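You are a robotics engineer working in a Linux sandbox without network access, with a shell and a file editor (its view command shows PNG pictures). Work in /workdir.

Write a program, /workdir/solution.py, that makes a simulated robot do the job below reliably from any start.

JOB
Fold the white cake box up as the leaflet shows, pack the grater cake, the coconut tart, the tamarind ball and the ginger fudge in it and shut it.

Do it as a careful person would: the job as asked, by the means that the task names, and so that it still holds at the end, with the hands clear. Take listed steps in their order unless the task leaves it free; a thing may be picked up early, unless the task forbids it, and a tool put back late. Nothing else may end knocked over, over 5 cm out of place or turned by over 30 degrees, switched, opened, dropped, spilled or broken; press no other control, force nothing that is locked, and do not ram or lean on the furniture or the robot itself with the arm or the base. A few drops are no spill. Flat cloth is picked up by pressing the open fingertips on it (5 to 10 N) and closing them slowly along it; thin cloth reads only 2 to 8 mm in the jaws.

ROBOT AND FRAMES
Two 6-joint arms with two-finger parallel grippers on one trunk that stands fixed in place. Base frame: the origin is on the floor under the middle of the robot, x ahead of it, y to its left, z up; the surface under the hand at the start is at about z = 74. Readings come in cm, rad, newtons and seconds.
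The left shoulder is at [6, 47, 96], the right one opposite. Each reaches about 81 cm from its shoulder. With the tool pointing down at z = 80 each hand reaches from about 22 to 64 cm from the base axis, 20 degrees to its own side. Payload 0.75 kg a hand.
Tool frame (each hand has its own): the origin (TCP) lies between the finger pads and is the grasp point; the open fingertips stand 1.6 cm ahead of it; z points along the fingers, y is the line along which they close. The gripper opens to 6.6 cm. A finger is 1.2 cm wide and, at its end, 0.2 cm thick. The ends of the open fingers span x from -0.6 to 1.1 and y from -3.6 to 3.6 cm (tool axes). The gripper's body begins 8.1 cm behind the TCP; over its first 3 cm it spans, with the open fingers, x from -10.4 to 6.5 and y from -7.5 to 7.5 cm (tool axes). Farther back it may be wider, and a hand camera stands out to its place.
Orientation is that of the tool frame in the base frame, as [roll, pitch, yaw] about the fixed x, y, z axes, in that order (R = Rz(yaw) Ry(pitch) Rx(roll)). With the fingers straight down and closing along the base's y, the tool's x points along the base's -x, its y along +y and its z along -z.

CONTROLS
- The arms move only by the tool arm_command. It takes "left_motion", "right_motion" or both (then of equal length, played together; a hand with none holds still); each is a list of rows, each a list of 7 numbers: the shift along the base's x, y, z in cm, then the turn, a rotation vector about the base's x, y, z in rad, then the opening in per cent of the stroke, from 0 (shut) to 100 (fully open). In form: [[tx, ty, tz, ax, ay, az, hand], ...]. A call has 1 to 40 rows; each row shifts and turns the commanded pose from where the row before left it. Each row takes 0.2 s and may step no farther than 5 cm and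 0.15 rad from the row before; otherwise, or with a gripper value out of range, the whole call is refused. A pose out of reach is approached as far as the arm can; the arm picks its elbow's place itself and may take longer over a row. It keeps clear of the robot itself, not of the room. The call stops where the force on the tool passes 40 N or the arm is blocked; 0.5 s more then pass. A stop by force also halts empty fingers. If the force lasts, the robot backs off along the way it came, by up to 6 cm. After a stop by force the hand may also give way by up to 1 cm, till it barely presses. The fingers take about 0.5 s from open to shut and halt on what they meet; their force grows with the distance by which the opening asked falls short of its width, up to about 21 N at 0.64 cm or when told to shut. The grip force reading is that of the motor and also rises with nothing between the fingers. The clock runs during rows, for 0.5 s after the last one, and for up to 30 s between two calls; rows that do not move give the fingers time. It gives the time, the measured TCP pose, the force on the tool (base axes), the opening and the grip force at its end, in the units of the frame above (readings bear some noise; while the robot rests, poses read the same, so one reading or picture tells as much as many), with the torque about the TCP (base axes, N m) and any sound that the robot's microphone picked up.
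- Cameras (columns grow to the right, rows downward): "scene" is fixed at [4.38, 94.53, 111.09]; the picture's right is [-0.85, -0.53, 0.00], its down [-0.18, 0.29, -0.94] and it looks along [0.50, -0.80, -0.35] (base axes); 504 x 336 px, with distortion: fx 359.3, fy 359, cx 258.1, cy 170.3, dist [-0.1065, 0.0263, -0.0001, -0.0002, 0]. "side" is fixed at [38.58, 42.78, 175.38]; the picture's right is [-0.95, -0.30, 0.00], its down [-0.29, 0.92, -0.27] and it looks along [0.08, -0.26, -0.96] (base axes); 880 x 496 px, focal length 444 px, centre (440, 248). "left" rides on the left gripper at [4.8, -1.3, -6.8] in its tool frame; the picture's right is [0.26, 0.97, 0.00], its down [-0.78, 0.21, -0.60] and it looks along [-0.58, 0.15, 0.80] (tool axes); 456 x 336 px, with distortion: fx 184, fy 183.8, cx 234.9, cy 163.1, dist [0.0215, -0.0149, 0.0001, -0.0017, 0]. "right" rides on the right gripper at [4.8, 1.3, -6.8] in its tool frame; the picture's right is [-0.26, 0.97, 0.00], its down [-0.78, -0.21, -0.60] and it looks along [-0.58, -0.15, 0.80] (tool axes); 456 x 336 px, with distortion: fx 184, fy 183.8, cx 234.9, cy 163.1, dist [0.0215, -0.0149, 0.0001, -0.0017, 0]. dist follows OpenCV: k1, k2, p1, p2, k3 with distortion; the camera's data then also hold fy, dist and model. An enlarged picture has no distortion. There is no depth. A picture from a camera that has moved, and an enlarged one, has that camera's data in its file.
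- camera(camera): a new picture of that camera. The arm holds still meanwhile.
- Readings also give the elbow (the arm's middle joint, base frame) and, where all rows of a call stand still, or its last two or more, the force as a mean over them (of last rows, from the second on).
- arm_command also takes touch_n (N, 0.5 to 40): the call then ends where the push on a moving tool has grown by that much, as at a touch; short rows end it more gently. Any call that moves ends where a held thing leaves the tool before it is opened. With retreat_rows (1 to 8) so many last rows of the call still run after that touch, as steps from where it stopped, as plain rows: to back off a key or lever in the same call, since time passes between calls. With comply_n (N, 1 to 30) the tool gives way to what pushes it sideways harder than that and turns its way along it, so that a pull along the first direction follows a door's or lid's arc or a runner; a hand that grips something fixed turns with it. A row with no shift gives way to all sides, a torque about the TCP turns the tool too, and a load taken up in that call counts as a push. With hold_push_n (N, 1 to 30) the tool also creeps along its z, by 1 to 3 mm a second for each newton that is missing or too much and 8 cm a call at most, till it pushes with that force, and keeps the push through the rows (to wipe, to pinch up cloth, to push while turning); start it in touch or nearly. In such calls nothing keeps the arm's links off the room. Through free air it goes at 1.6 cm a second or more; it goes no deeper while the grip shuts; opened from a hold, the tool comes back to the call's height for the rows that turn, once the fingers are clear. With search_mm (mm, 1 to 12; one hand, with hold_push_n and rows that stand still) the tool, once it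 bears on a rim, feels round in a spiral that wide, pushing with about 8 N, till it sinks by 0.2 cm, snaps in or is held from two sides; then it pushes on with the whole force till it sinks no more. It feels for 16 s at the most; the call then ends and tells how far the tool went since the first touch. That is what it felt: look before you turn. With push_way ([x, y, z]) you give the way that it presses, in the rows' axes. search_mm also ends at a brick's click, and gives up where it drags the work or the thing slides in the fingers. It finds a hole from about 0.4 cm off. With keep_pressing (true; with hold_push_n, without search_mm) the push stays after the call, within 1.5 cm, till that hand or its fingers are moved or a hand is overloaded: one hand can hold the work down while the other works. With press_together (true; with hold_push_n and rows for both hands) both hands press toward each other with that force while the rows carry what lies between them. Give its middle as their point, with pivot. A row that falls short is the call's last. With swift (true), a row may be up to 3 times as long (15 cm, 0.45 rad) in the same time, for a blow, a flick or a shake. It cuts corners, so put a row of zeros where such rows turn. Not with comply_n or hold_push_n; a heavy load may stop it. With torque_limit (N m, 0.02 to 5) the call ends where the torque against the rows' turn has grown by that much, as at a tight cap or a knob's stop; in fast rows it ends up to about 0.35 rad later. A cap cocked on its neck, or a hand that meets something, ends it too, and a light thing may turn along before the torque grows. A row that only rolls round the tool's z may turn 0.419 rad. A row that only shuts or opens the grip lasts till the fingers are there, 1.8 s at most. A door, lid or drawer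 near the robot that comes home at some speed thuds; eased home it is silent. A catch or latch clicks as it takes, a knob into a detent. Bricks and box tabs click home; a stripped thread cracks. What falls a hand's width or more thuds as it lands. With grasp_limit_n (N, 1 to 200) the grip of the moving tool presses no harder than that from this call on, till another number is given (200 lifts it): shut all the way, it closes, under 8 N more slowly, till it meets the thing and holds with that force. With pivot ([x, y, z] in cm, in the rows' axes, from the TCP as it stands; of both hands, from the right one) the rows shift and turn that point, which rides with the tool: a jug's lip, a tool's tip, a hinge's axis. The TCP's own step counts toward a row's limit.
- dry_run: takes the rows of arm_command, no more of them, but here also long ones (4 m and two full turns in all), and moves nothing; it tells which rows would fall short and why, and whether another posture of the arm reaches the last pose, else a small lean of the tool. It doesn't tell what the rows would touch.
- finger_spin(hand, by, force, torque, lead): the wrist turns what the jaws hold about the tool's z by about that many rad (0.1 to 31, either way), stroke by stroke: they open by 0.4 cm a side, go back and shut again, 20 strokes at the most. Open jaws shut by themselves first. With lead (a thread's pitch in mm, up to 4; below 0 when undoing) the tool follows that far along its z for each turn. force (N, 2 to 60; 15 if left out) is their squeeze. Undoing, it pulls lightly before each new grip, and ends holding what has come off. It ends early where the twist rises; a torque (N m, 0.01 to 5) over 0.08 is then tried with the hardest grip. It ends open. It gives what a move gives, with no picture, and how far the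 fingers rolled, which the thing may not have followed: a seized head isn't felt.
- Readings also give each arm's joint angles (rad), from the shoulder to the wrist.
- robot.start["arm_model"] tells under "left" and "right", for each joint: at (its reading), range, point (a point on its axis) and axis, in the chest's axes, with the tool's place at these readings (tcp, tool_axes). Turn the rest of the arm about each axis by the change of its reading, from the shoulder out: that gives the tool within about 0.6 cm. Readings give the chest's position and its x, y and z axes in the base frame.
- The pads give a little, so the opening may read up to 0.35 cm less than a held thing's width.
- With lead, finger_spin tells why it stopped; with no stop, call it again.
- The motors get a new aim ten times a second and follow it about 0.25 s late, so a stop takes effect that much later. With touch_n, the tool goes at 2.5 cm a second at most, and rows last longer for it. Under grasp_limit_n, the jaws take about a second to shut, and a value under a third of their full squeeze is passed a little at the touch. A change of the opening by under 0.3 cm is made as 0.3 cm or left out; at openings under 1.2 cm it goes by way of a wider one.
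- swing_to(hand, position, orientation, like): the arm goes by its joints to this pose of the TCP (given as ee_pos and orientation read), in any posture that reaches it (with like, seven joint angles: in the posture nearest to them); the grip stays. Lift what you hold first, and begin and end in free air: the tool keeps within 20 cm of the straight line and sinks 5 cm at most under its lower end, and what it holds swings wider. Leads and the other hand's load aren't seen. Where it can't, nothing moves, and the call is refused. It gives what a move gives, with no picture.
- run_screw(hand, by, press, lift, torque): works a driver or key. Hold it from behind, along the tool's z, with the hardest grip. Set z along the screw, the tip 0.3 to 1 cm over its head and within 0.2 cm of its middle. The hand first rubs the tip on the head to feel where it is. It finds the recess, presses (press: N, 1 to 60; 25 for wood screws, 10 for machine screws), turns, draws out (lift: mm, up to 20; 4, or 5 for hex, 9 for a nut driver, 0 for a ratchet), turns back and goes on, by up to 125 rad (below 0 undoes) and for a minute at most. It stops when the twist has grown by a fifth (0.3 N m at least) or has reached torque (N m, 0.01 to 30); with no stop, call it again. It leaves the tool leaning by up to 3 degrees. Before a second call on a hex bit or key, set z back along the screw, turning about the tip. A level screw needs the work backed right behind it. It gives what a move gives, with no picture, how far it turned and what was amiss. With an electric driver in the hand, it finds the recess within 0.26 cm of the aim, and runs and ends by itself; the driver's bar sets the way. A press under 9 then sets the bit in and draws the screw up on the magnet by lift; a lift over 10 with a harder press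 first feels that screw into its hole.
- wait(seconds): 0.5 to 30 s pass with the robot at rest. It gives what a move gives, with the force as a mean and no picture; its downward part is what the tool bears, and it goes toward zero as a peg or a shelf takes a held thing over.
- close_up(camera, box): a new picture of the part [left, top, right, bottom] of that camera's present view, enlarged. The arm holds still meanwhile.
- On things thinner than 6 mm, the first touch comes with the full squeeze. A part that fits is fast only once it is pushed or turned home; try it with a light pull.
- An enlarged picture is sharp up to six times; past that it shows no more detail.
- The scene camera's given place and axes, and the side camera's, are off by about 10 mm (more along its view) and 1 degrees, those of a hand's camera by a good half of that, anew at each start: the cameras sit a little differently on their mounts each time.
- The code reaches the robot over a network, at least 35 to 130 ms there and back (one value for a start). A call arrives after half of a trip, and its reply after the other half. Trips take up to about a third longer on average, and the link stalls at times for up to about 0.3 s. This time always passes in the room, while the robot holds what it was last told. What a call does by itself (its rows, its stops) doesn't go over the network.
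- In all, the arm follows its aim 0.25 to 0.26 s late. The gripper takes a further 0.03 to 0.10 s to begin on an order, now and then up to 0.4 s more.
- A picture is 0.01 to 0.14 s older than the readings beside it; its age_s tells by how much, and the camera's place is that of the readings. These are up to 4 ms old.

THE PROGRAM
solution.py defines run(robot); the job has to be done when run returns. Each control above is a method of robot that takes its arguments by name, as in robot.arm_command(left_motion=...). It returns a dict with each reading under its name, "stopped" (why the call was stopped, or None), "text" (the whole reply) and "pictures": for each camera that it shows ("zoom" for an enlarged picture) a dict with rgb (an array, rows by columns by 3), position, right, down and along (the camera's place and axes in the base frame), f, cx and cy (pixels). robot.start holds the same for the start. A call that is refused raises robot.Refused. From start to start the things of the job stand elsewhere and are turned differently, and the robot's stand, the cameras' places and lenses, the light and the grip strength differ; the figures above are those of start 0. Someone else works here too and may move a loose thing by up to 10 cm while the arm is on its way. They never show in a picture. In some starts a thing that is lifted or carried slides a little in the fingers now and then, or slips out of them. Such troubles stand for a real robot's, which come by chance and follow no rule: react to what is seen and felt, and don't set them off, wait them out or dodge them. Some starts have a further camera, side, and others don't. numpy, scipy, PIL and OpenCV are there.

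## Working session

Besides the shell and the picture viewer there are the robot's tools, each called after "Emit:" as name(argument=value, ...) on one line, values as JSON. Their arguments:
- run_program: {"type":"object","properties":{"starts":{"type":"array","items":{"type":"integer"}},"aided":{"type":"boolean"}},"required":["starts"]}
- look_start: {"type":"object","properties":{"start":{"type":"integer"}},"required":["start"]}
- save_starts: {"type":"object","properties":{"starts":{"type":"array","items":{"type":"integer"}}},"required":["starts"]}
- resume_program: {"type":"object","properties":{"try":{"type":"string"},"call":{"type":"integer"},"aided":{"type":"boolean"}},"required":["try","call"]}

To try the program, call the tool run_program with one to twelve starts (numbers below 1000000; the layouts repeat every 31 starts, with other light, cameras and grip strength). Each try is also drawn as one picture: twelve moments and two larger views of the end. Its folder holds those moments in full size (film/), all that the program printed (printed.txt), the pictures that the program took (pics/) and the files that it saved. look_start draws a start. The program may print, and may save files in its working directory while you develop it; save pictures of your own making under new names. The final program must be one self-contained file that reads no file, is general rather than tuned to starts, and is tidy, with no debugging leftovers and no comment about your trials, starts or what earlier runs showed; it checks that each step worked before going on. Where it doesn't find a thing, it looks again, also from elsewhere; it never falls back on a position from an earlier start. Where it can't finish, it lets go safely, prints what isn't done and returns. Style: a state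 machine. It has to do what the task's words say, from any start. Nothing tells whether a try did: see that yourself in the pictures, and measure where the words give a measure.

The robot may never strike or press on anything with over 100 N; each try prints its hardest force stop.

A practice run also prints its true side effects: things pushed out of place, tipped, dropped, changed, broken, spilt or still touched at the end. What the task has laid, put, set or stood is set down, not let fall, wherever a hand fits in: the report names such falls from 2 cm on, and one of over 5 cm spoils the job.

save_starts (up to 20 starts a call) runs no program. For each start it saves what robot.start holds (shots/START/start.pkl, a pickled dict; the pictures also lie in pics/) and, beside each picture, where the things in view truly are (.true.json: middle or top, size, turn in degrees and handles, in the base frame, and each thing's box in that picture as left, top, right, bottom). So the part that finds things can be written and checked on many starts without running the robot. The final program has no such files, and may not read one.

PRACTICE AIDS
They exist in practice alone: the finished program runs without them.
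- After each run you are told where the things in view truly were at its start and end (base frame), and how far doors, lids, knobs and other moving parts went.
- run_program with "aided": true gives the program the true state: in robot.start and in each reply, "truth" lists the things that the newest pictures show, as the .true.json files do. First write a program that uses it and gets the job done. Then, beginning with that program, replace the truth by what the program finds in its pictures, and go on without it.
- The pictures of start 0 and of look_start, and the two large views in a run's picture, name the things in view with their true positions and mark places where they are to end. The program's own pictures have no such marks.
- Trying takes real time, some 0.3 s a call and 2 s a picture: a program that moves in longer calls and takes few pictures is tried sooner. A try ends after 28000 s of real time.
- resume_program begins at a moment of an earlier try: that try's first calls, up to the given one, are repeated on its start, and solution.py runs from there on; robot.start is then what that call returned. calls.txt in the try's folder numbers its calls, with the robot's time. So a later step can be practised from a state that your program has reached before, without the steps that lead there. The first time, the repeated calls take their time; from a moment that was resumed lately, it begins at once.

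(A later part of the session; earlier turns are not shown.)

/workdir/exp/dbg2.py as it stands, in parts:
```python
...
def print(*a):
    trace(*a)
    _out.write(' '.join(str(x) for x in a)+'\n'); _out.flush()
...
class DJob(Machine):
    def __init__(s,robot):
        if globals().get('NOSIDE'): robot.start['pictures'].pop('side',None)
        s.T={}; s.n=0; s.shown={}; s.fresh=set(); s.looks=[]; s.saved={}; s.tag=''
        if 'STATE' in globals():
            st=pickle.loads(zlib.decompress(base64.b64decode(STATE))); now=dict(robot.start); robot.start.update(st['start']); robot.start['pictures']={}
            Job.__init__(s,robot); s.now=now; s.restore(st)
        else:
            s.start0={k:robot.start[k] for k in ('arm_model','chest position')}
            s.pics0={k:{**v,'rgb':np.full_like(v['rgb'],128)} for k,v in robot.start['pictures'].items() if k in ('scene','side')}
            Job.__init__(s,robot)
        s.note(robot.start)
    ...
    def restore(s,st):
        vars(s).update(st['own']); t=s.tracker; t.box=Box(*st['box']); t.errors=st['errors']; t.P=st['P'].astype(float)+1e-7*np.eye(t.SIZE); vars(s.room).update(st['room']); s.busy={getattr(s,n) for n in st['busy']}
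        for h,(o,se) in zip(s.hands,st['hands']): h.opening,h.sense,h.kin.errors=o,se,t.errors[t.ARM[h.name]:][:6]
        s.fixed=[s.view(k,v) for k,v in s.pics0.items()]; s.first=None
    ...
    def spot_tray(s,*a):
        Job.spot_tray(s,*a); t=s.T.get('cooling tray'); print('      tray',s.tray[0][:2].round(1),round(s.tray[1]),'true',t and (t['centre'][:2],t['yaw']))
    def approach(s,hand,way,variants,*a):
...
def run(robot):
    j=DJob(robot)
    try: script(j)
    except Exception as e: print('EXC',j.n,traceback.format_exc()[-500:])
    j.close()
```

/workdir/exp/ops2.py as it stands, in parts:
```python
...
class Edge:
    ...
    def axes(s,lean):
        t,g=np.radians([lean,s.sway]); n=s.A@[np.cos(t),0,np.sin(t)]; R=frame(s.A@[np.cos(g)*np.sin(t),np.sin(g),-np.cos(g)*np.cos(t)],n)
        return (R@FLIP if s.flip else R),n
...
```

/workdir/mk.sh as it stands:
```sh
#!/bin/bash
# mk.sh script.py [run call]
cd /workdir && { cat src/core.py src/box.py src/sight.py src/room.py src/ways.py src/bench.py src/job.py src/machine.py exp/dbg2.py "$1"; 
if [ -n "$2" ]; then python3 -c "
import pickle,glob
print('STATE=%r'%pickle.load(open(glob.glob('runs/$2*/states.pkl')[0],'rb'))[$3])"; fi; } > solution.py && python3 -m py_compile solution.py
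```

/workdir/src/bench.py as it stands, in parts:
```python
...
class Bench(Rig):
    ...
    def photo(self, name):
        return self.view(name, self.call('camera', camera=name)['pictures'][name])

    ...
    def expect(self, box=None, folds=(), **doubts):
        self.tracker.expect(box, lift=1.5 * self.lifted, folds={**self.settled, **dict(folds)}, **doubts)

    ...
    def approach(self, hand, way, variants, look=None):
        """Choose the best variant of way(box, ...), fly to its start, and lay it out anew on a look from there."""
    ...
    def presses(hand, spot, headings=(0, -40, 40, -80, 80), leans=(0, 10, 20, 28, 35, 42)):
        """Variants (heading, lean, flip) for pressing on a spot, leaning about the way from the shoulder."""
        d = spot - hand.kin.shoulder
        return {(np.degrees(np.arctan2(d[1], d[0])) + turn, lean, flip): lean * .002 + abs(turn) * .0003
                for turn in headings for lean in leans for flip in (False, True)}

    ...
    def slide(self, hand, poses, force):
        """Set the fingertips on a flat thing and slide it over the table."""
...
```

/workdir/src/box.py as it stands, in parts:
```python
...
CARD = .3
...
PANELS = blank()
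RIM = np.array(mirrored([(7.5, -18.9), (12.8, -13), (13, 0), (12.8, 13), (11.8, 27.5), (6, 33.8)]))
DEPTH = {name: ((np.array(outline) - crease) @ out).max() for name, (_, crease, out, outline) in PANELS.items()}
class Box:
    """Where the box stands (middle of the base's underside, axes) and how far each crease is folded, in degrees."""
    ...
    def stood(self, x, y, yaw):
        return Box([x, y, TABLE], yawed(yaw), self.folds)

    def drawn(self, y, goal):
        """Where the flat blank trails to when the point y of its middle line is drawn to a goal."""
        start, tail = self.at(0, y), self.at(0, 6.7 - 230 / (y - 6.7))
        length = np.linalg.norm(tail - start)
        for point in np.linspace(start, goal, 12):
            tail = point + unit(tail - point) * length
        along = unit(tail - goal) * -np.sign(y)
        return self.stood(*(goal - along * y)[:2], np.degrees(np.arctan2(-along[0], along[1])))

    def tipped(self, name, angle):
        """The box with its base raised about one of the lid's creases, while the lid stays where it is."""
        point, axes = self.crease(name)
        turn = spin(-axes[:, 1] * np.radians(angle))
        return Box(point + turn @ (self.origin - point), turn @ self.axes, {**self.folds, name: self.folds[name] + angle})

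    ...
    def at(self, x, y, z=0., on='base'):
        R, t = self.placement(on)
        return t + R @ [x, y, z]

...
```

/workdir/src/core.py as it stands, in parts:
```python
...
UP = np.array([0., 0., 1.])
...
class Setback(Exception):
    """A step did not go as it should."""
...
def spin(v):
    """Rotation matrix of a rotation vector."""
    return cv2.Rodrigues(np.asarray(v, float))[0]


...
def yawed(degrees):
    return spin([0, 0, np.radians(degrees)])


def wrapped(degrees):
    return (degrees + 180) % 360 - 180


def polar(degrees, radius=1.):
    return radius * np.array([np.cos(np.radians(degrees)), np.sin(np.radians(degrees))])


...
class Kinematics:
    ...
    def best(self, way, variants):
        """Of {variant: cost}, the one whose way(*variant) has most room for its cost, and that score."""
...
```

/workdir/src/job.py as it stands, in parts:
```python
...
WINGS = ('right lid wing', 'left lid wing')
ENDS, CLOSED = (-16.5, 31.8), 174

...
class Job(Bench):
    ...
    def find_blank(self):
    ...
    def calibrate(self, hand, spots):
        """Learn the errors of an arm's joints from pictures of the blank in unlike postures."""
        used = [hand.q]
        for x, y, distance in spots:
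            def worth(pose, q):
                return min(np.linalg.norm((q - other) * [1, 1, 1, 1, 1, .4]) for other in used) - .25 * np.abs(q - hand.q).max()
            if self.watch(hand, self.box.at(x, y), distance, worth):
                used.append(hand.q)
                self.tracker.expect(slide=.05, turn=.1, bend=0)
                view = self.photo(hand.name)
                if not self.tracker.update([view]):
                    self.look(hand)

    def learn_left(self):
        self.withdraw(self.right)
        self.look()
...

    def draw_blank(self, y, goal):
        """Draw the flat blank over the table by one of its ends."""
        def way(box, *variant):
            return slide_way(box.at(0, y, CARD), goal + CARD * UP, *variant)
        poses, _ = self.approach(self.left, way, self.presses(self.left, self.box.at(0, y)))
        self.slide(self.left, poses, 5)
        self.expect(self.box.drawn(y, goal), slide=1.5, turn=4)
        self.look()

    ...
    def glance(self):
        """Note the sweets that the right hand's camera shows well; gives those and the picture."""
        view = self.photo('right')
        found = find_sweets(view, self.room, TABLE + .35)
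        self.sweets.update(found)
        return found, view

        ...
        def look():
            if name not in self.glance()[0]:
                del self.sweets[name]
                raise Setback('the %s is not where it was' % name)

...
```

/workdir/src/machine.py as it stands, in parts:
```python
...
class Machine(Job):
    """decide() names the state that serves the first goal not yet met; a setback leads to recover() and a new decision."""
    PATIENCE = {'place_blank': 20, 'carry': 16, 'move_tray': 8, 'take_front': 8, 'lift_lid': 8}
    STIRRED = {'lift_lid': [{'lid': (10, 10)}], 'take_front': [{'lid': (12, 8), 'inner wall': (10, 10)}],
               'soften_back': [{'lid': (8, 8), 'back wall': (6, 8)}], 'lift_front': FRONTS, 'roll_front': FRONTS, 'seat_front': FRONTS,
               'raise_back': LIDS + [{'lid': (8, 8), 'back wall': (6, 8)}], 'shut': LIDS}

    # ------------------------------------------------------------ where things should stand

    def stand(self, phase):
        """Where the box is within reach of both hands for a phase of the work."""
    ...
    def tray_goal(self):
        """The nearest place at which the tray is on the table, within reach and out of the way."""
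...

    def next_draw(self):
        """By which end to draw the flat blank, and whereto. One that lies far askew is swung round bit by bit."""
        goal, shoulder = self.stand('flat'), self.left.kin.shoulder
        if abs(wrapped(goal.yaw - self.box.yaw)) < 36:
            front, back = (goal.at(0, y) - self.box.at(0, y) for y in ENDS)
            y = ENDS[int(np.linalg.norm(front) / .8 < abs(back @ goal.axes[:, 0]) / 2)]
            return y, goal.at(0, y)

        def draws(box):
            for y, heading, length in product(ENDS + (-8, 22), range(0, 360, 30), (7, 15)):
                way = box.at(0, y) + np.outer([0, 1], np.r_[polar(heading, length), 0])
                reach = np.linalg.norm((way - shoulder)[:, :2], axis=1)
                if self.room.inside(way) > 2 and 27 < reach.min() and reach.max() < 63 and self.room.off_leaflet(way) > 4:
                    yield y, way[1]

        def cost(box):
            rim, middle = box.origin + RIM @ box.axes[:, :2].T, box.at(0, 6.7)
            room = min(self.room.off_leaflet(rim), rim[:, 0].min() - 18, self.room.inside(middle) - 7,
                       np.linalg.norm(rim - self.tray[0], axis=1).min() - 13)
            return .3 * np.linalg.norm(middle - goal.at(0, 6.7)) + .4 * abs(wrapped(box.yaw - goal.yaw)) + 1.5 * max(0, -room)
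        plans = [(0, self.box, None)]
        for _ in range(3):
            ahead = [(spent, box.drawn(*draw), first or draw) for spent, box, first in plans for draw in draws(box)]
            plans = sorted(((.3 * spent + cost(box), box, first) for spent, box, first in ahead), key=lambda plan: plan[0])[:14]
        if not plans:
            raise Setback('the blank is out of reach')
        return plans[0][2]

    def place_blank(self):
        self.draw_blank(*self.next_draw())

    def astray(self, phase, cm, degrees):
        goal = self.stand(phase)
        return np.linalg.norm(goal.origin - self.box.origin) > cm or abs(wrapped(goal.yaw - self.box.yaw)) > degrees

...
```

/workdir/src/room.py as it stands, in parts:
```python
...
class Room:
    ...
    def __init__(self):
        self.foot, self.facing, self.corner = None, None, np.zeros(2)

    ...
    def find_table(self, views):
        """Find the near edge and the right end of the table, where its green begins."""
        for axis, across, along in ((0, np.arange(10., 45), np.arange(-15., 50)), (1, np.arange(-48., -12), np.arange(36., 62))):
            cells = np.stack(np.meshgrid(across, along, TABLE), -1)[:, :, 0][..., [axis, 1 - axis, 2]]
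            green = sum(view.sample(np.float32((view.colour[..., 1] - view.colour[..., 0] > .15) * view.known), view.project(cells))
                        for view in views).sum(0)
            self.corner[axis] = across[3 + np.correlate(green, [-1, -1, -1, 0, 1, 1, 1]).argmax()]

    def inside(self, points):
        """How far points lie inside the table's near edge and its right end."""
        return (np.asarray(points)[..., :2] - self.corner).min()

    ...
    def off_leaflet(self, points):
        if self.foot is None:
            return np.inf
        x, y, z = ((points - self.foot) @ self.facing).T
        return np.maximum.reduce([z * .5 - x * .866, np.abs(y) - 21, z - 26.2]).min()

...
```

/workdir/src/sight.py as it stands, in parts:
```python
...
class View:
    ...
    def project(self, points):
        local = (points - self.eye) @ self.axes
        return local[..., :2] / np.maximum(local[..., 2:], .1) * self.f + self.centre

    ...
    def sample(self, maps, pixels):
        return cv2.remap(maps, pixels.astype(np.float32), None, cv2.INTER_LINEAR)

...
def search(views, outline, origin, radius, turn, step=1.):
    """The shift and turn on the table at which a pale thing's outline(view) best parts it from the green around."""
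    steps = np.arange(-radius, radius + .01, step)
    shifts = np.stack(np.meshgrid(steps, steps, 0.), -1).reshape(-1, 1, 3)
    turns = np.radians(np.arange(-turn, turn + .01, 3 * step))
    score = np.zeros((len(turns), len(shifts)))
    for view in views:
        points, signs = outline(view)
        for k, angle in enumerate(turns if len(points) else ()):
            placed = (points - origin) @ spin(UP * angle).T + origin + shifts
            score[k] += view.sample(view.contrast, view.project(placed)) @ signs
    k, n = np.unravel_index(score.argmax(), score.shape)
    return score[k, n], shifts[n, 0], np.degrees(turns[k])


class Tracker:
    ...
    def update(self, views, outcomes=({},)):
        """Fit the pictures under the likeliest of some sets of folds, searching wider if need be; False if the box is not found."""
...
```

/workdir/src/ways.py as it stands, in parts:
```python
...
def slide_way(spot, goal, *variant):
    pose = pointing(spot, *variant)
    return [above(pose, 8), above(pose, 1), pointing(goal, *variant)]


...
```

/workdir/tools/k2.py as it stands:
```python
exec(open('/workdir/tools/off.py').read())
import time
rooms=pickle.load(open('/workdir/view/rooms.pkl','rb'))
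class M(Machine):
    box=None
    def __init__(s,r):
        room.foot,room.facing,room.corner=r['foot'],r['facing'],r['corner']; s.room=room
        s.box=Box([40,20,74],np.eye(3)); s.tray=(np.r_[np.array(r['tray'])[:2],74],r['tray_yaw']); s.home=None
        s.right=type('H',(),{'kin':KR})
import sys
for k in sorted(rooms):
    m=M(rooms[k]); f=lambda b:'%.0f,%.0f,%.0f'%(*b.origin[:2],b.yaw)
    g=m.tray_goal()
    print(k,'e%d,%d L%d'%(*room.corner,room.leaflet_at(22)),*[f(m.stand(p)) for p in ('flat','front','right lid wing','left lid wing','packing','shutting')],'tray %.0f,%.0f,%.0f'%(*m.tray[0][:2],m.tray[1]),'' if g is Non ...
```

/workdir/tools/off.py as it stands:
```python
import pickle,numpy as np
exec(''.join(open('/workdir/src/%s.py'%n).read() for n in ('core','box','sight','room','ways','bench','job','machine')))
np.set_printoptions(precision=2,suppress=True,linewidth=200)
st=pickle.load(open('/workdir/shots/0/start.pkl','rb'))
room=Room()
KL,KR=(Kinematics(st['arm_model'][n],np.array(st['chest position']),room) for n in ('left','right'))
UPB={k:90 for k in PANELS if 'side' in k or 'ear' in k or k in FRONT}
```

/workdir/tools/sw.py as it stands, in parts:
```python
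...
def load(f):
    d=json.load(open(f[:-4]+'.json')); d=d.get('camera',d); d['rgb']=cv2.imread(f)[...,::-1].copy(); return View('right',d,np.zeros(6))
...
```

```bash
cd /workdir; python3 - <<'E'
p='src/box.py'; s=open(p).read()
a=s.index('    def drawn(self'); b=s.index('    def tipped')
s=s[:a]+'''    def drawn(self, spot, goal):
        """Where the flat blank trails to when a spot of it is drawn straight to a goal."""
        start = self.at(*spot)
        way, lever = complex(*(goal - start)[:2]), complex(*(start - self.at(*MIDDLE_OF_BLANK))[:2])
        askew = np.angle(lever / (way + 1e-9))
        turn = 2 * np.arctan(np.tan(askew / 2) * np.exp(-abs(way * lever) / (abs(lever) ** 2 + 650))) - askew
        return self.stood(*(goal + spin(UP * turn) @ (self.origin - start))[:2], self.yaw + np.degrees(turn))

'''+s[b:]
s=s.replace("RIM = np.array(","MIDDLE_OF_BLANK = 0, 6.7\nRIM = np.array(")
open(p,'w').write(s)
p='src/job.py'; s=open(p).read()
s=s.replace("ENDS, CLOSED = (-16.5, 31.8), 174","CLOSED = 174")
s=s.replace('''    def draw_blank(self, y, goal):
        """Draw the flat blank over the table by one of its ends."""
        def way(box, *variant):
            return slide_way(box.at(0, y, CARD), goal + CARD * UP, *variant)
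        poses, _ = self.approach(self.left, way, self.presses(self.left, self.box.at(0, y)))
        self.slide(self.left, poses, 5)
        self.expect(self.box.drawn(y, goal), slide=1.5, turn=4)
''','''    def draw_blank(self, spot, goal):
        """Draw the flat blank over the table by a spot on one of its small panels."""
        def way(box, *variant):
            return slide_way(box.at(*spot, CARD), goal + CARD * UP, *variant)
        poses, _ = self.approach(self.left, way, self.presses(self.left, self.box.at(*spot)))
        self.slide(self.left, poses, 5)
        self.expect(self.box.drawn(spot, goal), slide=1.5, turn=4)
''')
open(p,'w').write(s)
p='src/machine.py'; s=open(p).read()
a=s.index('    def next_draw'); b=s.index('    def place_blank')
s=s[:a]+'''    def draws(self, box, goal):
        """Worthwhile draws (spot, whereto): an end straight to its place or, if the blank lies far askew, a swing by an ear or an end."""
        def possible(spot, to):
            way = np.array([box.at(*spot), to])
            reach = np.linalg.norm((way - self.left.kin.shoulder)[:, :2], axis=1)
            return self.room.inside(way) > 0 and 23 < reach.min() and reach.max() < 72 and self.room.off_leaflet(way) > 4
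        ends, ears = [(0, -16.5), (0, 31.8)], list(product((-10.6, 10.6), (-11.3, 11.1)))
        direct = [(spot, goal.at(*spot)) for spot in ends]
        if abs(wrapped(goal.yaw - box.yaw)) < 45 and all(possible(*draw) for draw in direct):
            return direct
        swings = ((spot, box.at(*spot) + np.r_[polar(heading, length), 0])
                  for spot, heading, length in product(ends + ears, range(0, 360, 30), (7, 16)))
        return [(spot, to) for spot, to in swings if possible(spot, to) and np.linalg.norm((to - self.left.kin.shoulder)[:2]) < 63]

    def next_draw(self):
        """The first of the three draws that bring the flat blank nearest to its stand, past all that is in the way."""
        goal = self.stand('flat')

        def cost(box):
            rim, middle = box.origin + RIM @ box.axes[:, :2].T, box.at(*MIDDLE_OF_BLANK)
            room = min(self.room.off_leaflet(rim) - 1, rim[:, 0].min() - 18, self.room.inside(middle) - 7,
                       np.linalg.norm(rim - self.tray[0], axis=1).min() - 13)
            return .5 * np.linalg.norm(box.origin - goal.origin) + .4 * abs(wrapped(box.yaw - goal.yaw)) + 1.5 * max(0, -room)
        plans = [(0, self.box, None)]
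        for _ in range(3):
            ahead = [(spent, box.drawn(*draw), first or draw) for spent, box, first in plans for draw in self.draws(box, goal)]
            plans = sorted(((.3 * spent + cost(box), box, first) for spent, box, first in ahead), key=lambda plan: plan[0])[:14] or plans
        if not plans[0][2]:
            raise Setback('the blank is out of reach')
        return plans[0][2]

'''+s[b:]
open(p,'w').write(s)
E
cat > tools/k3.py <<'E'
exec(open('/workdir/tools/k2.py').read().split('import sys')[0])
rng=np.random.default_rng(1)
cases=[(k,*r['T']['box']['centre'][:2],r['T']['box']['yaw']) for k,r in rooms.items() if 'box' in r['T']]+[(5,53.5,33.5,160)]*3+[(5,50,40,-170),(5,45,30,-140),(5,48,35,100),(5,36.2,20.5,39),(0,42,36,175),(7,52,38,165),(17,40,38,170),(13,50,36,-100)]
for lay,x,y,yaw in cases:
    m=M(rooms[lay]); g=m.tray_goal(); m.tray=(m.tray[0] if g is None else g,m.tray[1]); m.left=type('H',(),{'kin':KL}); m.box=Box([x,y,74],yawed(yaw)); o=[]; t0=time.time()
    for k in range(24):
        if not m.astray('flat',2.2,6): break
        e,to=m.next_draw(); sc=KL.best(lambda *v:slide_way(m.box.at(*e,CARD),to+CARD*UP,*v),m.presses(m.left,m.box.at(*e)))[0]
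        n=m.box.drawn(e,to); dy=wrapped(n.yaw-m.box.yaw)*(rng.uniform(.85,1.15) if e[0]==0 else rng.uniform(.6,1.4)); b=m.box.stood(0,0,m.box.yaw+dy); m.box=b.stood(*(to-b.at(*e))[:2]+rng.normal(0,.4 if e[0]==0 else 1.5,2),b.yaw)
        rim=np.array([m.box.at(*p) for p in RIM]); r=min(room.off_leaflet(rim),rim[:,0].min()-19)
        o.append('%s%d%s%s'%('e' if e[0] else 'F' if e[1]<0 else 'L',m.box.yaw,'(k%.1f)'%sc if sc<0 else '','(r%d)'%r if r<-1 else ''))
    print('%d/%d:'%(lay,yaw),*o,end=' | ' if len(o)<5 else '\n')
E
time python3 tools/k3.py
```

```text
0/17: L9 | 1/15: F0 L8 | 2/-33: L-15(r-5) F5 | 3/-27: L1 F7 | 4/-20: L0 F7 | 5/160: e149 F133 e129 e114(r-2) e104(r-5) e90(r-1) e85(r-3) F66(r-8) e56(r-3) L41(r-5) e22 F9
6/16: L9 | 7/1: L15 F9 | 8/4: L6 | 9/-4: L8 | 10/35: F15 L7 | 11/10: F0 L7 | 12/-4: L10 | 13/2: L19 F8 | 14/9: F-6 L7 | 15/-8: L5 | 16/-10: L9 | 17/-8: L0 F6 | 18/-8: L13 F8 | 19/-25: L6 | 20/-17: L0 F6 | 21/-22: L1 F7 | 22/17: F3 | 23/-6: F1 L8 | 24/-22: L-3 F6 | 25/-19: F-4 L7 | 26/-13: F-1 L6 | 27/6: F0 L9 | 28/-19: L0 F7 | 29/-6: L15 F8 | 30/-13: L-3 F8 | 5/160: e145(r-3) e135 e127(r-3) e111(r-2) e102(r-1) e83(r-5) e70(r-8) e58(r-2) e45(r-1) F15 L6
5/160: e150 F135 e126(r-1) e106(r-1) e96(r-10) e85(r-6) e79(r-1) e65(r-10) e50 e42 e32 F13
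5/160: e147 F132 e124(r-4) e109(r-3) e98(r-1) e83(r-1) e72(r-11) e57 e36(r-5) e24 F12
5/-170: F-151 e-135(r-2) e-121 e-103 e-87(r-2) e-80(r-4) e-62(r-6) e-38 L-24 L-4 F7
5/-140: e-129(r-5) e-120(r-2) e-107(r-1) e-97(r-5) e-75(r-8) e-66 e-48(r-3) e-38 F-21 L1 F7
5/100: e81(r-9) e65(r-3) e53(r-3) e39 e30 F16 L8
5/39: e23 F12 | 0/175: L161(r-3) F143 e126(r-4) e106(r-3) e102(r-8) e95(r-4) e87(r-11) e72(r-10) e62(r-8) L46(r-10) e26 F14 L8
7/165: e154 F138 e133 F118(r-3) e113(r-4) e105(r-5) e85(r-3) e76(r-3) e64(r-3) e43(r-4) e31(r-3) L24 F10
17/170: e154(r-3) F146(r-3) e135(r-3) e133(r-5) e123(r-2) e109(r-6) e106(r-9) e102(r-12) e95(r-3) L81(r-7) e63(r-5) e46(r-6) e36(r-11) e27(r-1) F12
13/-100: F-83(r-8) e-67 L-48(r-1) e-32 L-5 F7
real	0m28.563s
user	0m28.705s
sys	0m0.040s
```

```bash
cd /workdir; python3 - <<'E'
p='src/machine.py'; s=open(p).read()
s=s.replace("""room = min(self.room.off_leaflet(rim) - 1, rim[:, 0].min() - 18, self.room.inside(middle) - 7,
                       np.linalg.norm(rim - self.tray[0], axis=1).min() - 13)
            return .5 * np.linalg.norm(box.origin - goal.origin) + .4 * abs(wrapped(box.yaw - goal.yaw)) + 1.5 * max(0, -room)""","""room = min(self.room.off_leaflet(rim) - 2.5, rim[:, 0].min() - 15, self.room.inside(middle) - 8,
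                       np.linalg.norm(rim - self.tray[0], axis=1).min() - 13)
            return .5 * np.linalg.norm(box.origin - goal.origin) + .4 * abs(wrapped(box.yaw - goal.yaw)) + 4 * max(0, -room)""")
s=s.replace("((.3 * spent + cost(box)","((.6 * spent + cost(box)").replace("'place_blank': 20","'place_blank': 26")
open(p,'w').write(s)
p='tools/k3.py'; s=open(p).read()
s=s.replace("r=min(room.off_leaflet(rim),rim[:,0].min()-19)","r=room.off_leaflet(rim); q=rim[:,0].min()-15").replace("'(r%d)'%r if r<-1 else ''","('(r%d)'%r if r<-1 else '')+('(x%d)'%q if q<-1 else '')")
open(p,'w').write(s)
E
python3 tools/k3.py
```

```text
0/17: L9 | 1/15: F0 L8 | 2/-33: L-15(x-1) F5 | 3/-27: L1 F7 | 4/-20: L0 F7 | 5/160: e149 F134 e121 F114(x-2) e95(x-1) e92 e86 e65 e57 F42 e34 e26 F11
6/16: L9 | 7/1: L13 F7 | 8/4: L6 | 9/-4: L9 | 10/35: F16 L8 | 11/10: F-1 L6 | 12/-4: L11 F7 | 13/2: L21 F8 | 14/9: F-6 L5 | 15/-8: L4 F7 | 16/-10: L12 | 17/-8: L2 F8 | 18/-8: L11 | 19/-25: L5 | 20/-17: L2 L2 L2 L2 L2 L2 L2 L1 L2 L3 L2 L2 L2 L2 L2 L2 L2 L3 L2 L2 L1 L2 L2 L2
21/-22: L0 F6 | 22/17: F3 | 23/-6: F2 | 24/-22: L-2 F9 | 25/-19: F-4 L6 | 26/-13: L-6 F8 | 27/6: F0 L5 | 28/-19: L-2 F7 | 29/-6: L14 F9 | 30/-13: F-4 L5 | 5/160: e147 F132 e124 F117 e103 e93(x-2) e81 e75(x-3) e66 e54 F39 e24 F11
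5/160: e149 F132 e122 e115 e97 e83(x-1) e72(x-4) e65(x-4) e49 e46 e35 e21 e14 L7
5/160: e150 F142 e133 e123 e117 e99 e91 e71 e64 e44(x-1) e40 e35 e15 L10
5/-170: L173 e155 e139 e122 F115 e101 e93 e81(x-2) e74 e69(x-1) e62(x-1) e41 e35 L25 F9
5/-140: e-127 e-116 e-109(r-1) e-100(x-4) e-98 L-79 L-60 e-50(r-2) e-34 e-17 L0 F7
5/100: e91 e72 e64 e45 e36 e13
5/39: e32 F19 e13 F9 | 0/175: L155 F138 e137 e139 e140(x-1) e138 e141 e140 e145 e150 L143 F138 e140 e147 F141 e143(x-1) e137 e139 L145 e136(x-3) e140(x-1) e138(x-3) e142 L146
7/165: L157 e137 F131 e133 e123 e109(x-3) e86 e82 e61 F45 e43 F25 e20 F11
17/170: e153 L156 e160 e156 e155 L158 e157 L160 e155 L155 e162 e155 L162(k-0.1) e157 L160 e153(x-1) e160 e156 e157 L154 L157(k-0.0) L154(k-0.0) e158 L155
13/-100: e-88 L-68 e-56(r-1) e-44 L-28 e-5 L5
```

```bash
cd /workdir; python3 - <<'E'
p='src/machine.py'; s=open(p).read()
a=s.index("        def cost(box):\n            rim"); b=s.index("        plans = [(0, self.box, None)]")
s=s[:a]+'''        def cramp(box):
            rim = box.origin + RIM @ box.axes[:, :2].T
            return max(0, 2.5 - self.room.off_leaflet(rim), 15 - rim[:, 0].min(), 8 - self.room.inside(box.at(*MIDDLE_OF_BLANK)),
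                       13 - np.linalg.norm(rim - self.tray[0], axis=1).min())

        def cost(box):
            off = min(.5 * np.linalg.norm(box.origin - goal.origin), 6) + .4 * abs(wrapped(box.yaw - goal.yaw))
            return off + 4 * max(0, cramp(box) - allowed)
        allowed = cramp(goal) + .4 * max(0, self.tries['place_blank'] - 10)
'''+s[b:]
s=s.replace("""            return direct
""","""            return [(spot, to) for spot, to in direct if np.linalg.norm(to - box.at(*spot)) > 1.5] or direct
""")
open(p,'w').write(s)
p='tools/k3.py'; s=open(p).read()
s=s.replace("e,to=m.next_draw();","m.tries={'place_blank':k}; e,to=m.next_draw();")
open(p,'w').write(s)
E
python3 tools/k3.py
```

```text
0/17: L9 | 1/15: F0 L8 | 2/-33: L-15(x-1) F5 | 3/-27: L1 F7 | 4/-20: L0 F7 | 5/160: e149 F134 e121 F114(x-2) e95(x-1) e92 e86 e65 e57 F42 e34 e26 F11
6/16: L9 | 7/1: L13 F7 | 8/4: L6 | 9/-4: L9 | 10/35: F16 L8 | 11/10: F-1 L6 | 12/-4: L11 F7 | 13/2: L21 F8 | 14/9: F-6 L5 | 15/-8: L4 F7 | 16/-10: L12 | 17/-8: L2 F8 | 18/-8: L11 | 19/-25: L5 | 20/-17: L2 F7 | 21/-22: L0 F7 | 22/17: F2 | 23/-6: F2 | 24/-22: L-4 F6 | 25/-19: F-3 L7 | 26/-13: L-4 F6 | 27/6: F0 L7 | 28/-19: L0 F8 | 29/-6: L12 F8 | 30/-13: F-3 L7 | 5/160: e151 F135 e123 F116 e98 e93 e76(x-3) e67(x-1) e47 e40 e30 F14 L8
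5/160: e141 F123 e117(x-1) e106 e100 e92 e82(x-1) e76(x-1) e65 e54 e47 e36 F21 L11
5/160: e142 e130 F115(x-1) e105 e96(x-1) e94(x-2) F75(x-2) e54 e45 F28 e21 L13 F8
5/-170: L169 e161 e149 e135 e131 e117 e112(x-4) e91(x-1) e84 e72 e62 e54 e31 F15 L8
5/-140: e-118 L-99(x-1) L-83(x-1) L-65 L-49(x-1) e-37 F-18 L8(k-0.0)
5/100: e97 F79 e62 e46 e30 F8
5/39: e26 F15 L7 | 0/175: L159 e154 e147 e144 e129 e132 e123 e110 L92 L76 e58 F39 F2
7/165: L152 e136 e124 L110 L94 L75 e59 e48 F29 F4
17/170: L155 e149 L141 L123(k-0.2) L108 L93 e77 e67(k-0.1) F50(x-1) e39 F24 F6
13/-100: e-85 L-68 L-50 e-32 F-12 L8
```

Emit:
save_starts(starts=[100,211,322,433,544,655,7766,8877,99988,111099,222210,333321,444432,555543,666654,777765,888876,999987,123456,654321])

```text
shots/100: start.pkl, pics/000_scene.true.json, pics/000_right.true.json, pics/000_left.true.json, pics/000_side.true.json
shots/211: start.pkl, pics/000_scene.true.json, pics/000_right.true.json, pics/000_left.true.json, pics/000_side.true.json
shots/322: start.pkl, pics/000_scene.true.json, pics/000_right.true.json, pics/000_left.true.json, pics/000_side.true.json
shots/433: start.pkl, pics/000_scene.true.json, pics/000_right.true.json, pics/000_left.true.json, pics/000_side.true.json
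shots/544: start.pkl, pics/000_scene.true.json, pics/000_right.true.json, pics/000_left.true.json, pics/000_side.true.json
shots/655: start.pkl, pics/000_scene.true.json, pics/000_right.true.json, pics/000_left.true.json, pics/000_side.true.json
shots/7766: start.pkl, pics/000_scene.true.json, pics/000_right.true.json, pics/000_left.true.json, pics/000_side.true.json
shots/8877: start.pkl, pics/000_scene.true.json, pics/000_right.true.json, pics/000_left.true.json, pics/000_side.true.json
shots/99988: start.pkl, pics/000_scene.true.json, pics/000_right.true.json, pics/000_left.true.json, pics/000_side.true.json
shots/111099: start.pkl, pics/000_scene.true.json, pics/000_right.true.json, pics/000_left.true.json, pics/000_side.true.json
shots/222210: start.pkl, pics/000_scene.true.json, pics/000_right.true.json, pics/000_left.true.json, pics/000_side.true.json
shots/333321: start.pkl, pics/000_scene.true.json, pics/000_right.true.json, pics/000_left.true.json, pics/000_side.true.json
shots/444432: start.pkl, pics/000_scene.true.json, pics/000_right.true.json, pics/000_left.true.json, pics/000_side.true.json
shots/555543: start.pkl, pics/000_scene.true.json, pics/000_right.true.json, pics/000_left.true.json, pics/000_side.true.json
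shots/666654: start.pkl, pics/000_scene.true.json, pics/000_right.true.json, pics/000_left.true.json, pics/000_side.true.json
shots/777765: start.pkl, pics/000_scene.true.json, pics/000_right.true.json, pics/000_left.true.json, pics/000_side.true.json
shots/888876: start.pkl, pics/000_scene.true.json, pics/000_right.true.json, pics/000_left.true.json, pics/000_side.true.json
shots/999987: start.pkl, pics/000_scene.true.json, pics/000_right.true.json, pics/000_left.true.json, pics/000_side.true.json
shots/123456: start.pkl, pics/000_scene.true.json, pics/000_right.true.json, pics/000_left.true.json, pics/000_side.true.json
shots/654321: start.pkl, pics/000_scene.true.json, pics/000_right.true.json, pics/000_left.true.json, pics/000_side.true.json
```

```bash
cd /workdir; for d in shots/*; do n=$(ls $d/pics | grep -c side.png); [ $n = 0 ] && echo -n "$d "; done; echo; ls shots | wc -l
```

```text
60
```

```bash
cd /workdir; cat tools/off.py; cat > tools/f1.py <<'E'
exec(open('/workdir/tools/off.py').read())
import sys,glob,json,os
from multiprocessing import Pool
rooms=pickle.load(open('/workdir/view/rooms.pkl','rb'))
class R:
    Refused=KeyError
def one(a):
    s,noside=a; r=R(); r.start=pickle.load(open('/workdir/shots/%d/start.pkl'%s,'rb'))
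    if noside: r.start['pictures'].pop('side')
    m=Machine(r); m.find_blank(); ref=rooms[s%31]; T={}
    for f in glob.glob('/workdir/shots/%d/pics/*.true.json'%s):
        d=json.load(open(f)); d=d if isinstance(d,list) else d.get('things',d)
        for t in d: T[t['name']]=t
    t=T['white cake box']; e=np.linalg.norm(m.box.origin[:2]-t['centre'][:2]); dy=wrapped(m.box.yaw-t['yaw'])
    bad=[]
    if 'found' not in m.done: bad.append('notfound %.2f'%m.tracker.share)
    if e>2 or abs(dy)>3: bad.append('pose %.1f %.0f'%(e,dy))
    if m.room.foot is not None:
        if np.abs(m.room.foot-ref['foot']).max()>3: bad.append('leaf %s'%(m.room.foot-ref['foot'])[:2].round())
        if np.abs(m.room.corner-ref['corner']).max()>2: bad.append('corner %s'%(m.room.corner-ref['corner']))
    return bad and '%d(%d)%s: %s'%(s,s%31,'N'*noside,' '.join(bad))
if __name__=='__main__':
    S=sorted(int(os.path.basename(d)) for d in glob.glob('/workdir/shots/*'))
    with Pool(4) as p:
        for ns in (0,1): print(*[x for x in p.map(one,[(s,ns) for s in S]) if x],sep=' | ')
E
nproc; time OMP_NUM_THREADS=1 python3 tools/f1.py
```

```text
import pickle,numpy as np
exec(''.join(open('/workdir/src/%s.py'%n).read() for n in ('core','box','sight','room','ways','bench','job','machine')))
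np.set_printoptions(precision=2,suppress=True,linewidth=200)
st=pickle.load(open('/workdir/shots/0/start.pkl','rb'))
room=Room()
KL,KR=(Kinematics(st['arm_model'][n],np.array(st['chest position']),room) for n in ('left','right'))
UPB={k:90 for k in PANELS if 'side' in k or 'ear' in k or k in FRONT}
2

6(6)N: corner [7. 0.] | 10(10)N: corner [ 0. 13.] | 21(21)N: corner [ 0. 12.] | 37(6)N: corner [4. 1.] | 655(4)N: corner [3. 0.] | 654321(4)N: corner [ 2. -4.]
real	2m15.742s
user	4m24.464s
sys	0m1.105s
```

```bash
cd /workdir; python3 - <<'E'
p='src/room.py'; s=open(p).read()
s=s.replace("self.foot, self.facing, self.corner = None, None, np.zeros(2)","self.foot, self.facing, self.corner, self.green = None, None, np.zeros(2), [0, 0]")
s=s.replace('''"""Find the near edge and the right end of the table, where its green begins."""''','''"""Find the near edge and the right end of the table, where its green begins in these and all earlier pictures."""''')
s=s.replace("""            green = sum(view.sample(np.float32((view.colour[..., 1] - view.colour[..., 0] > .15) * view.known), view.project(cells))
                        for view in views).sum(0)
            self.corner[axis] = across[3 + np.correlate(green, [-1, -1, -1, 0, 1, 1, 1]).argmax()]
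""","""            for view in views:
                green = np.float32((view.colour[..., 1] - view.colour[..., 0] > .15) * view.known)
                self.green[axis] += view.sample(green, view.project(cells)).sum(0)
            self.corner[axis] = across[3 + np.correlate(self.green[axis], [-1, -1, -1, 0, 1, 1, 1]).argmax()]
""")
open(p,'w').write(s)
p='src/job.py'; s=open(p).read()
s=s.replace("""                if not self.tracker.update([view]):
                    self.look(hand)
""","""                if not self.tracker.update([view]):
                    self.look(hand)
                elif not self.tray:
                    self.room.find_table([view])
""")
s=s.replace("""        view = self.photo('right')
        found =""","""        view = self.photo('right')
        if not self.tray:
            self.room.find_table([view])
        found =""")
open(p,'w').write(s)
p='exp/dbg2.py'; s=open(p).read()
s=s.replace("print('      tray',","print('      tray',s.room.corner,")
s=s.replace("if globals().get('NOSIDE'):","if globals().get('NOSIDE') and NOSIDE(robot):")
s=s.replace("vars(s.room).update(st['room']);","vars(s.room).update(st['room']);")
open(p,'w').write(s)
E
cat > exp/ns.py <<'E'
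NOSIDE=lambda robot:True
def script(j):
    j.run()
E
./mk.sh exp/ns.py
```

```text
(no output)
```

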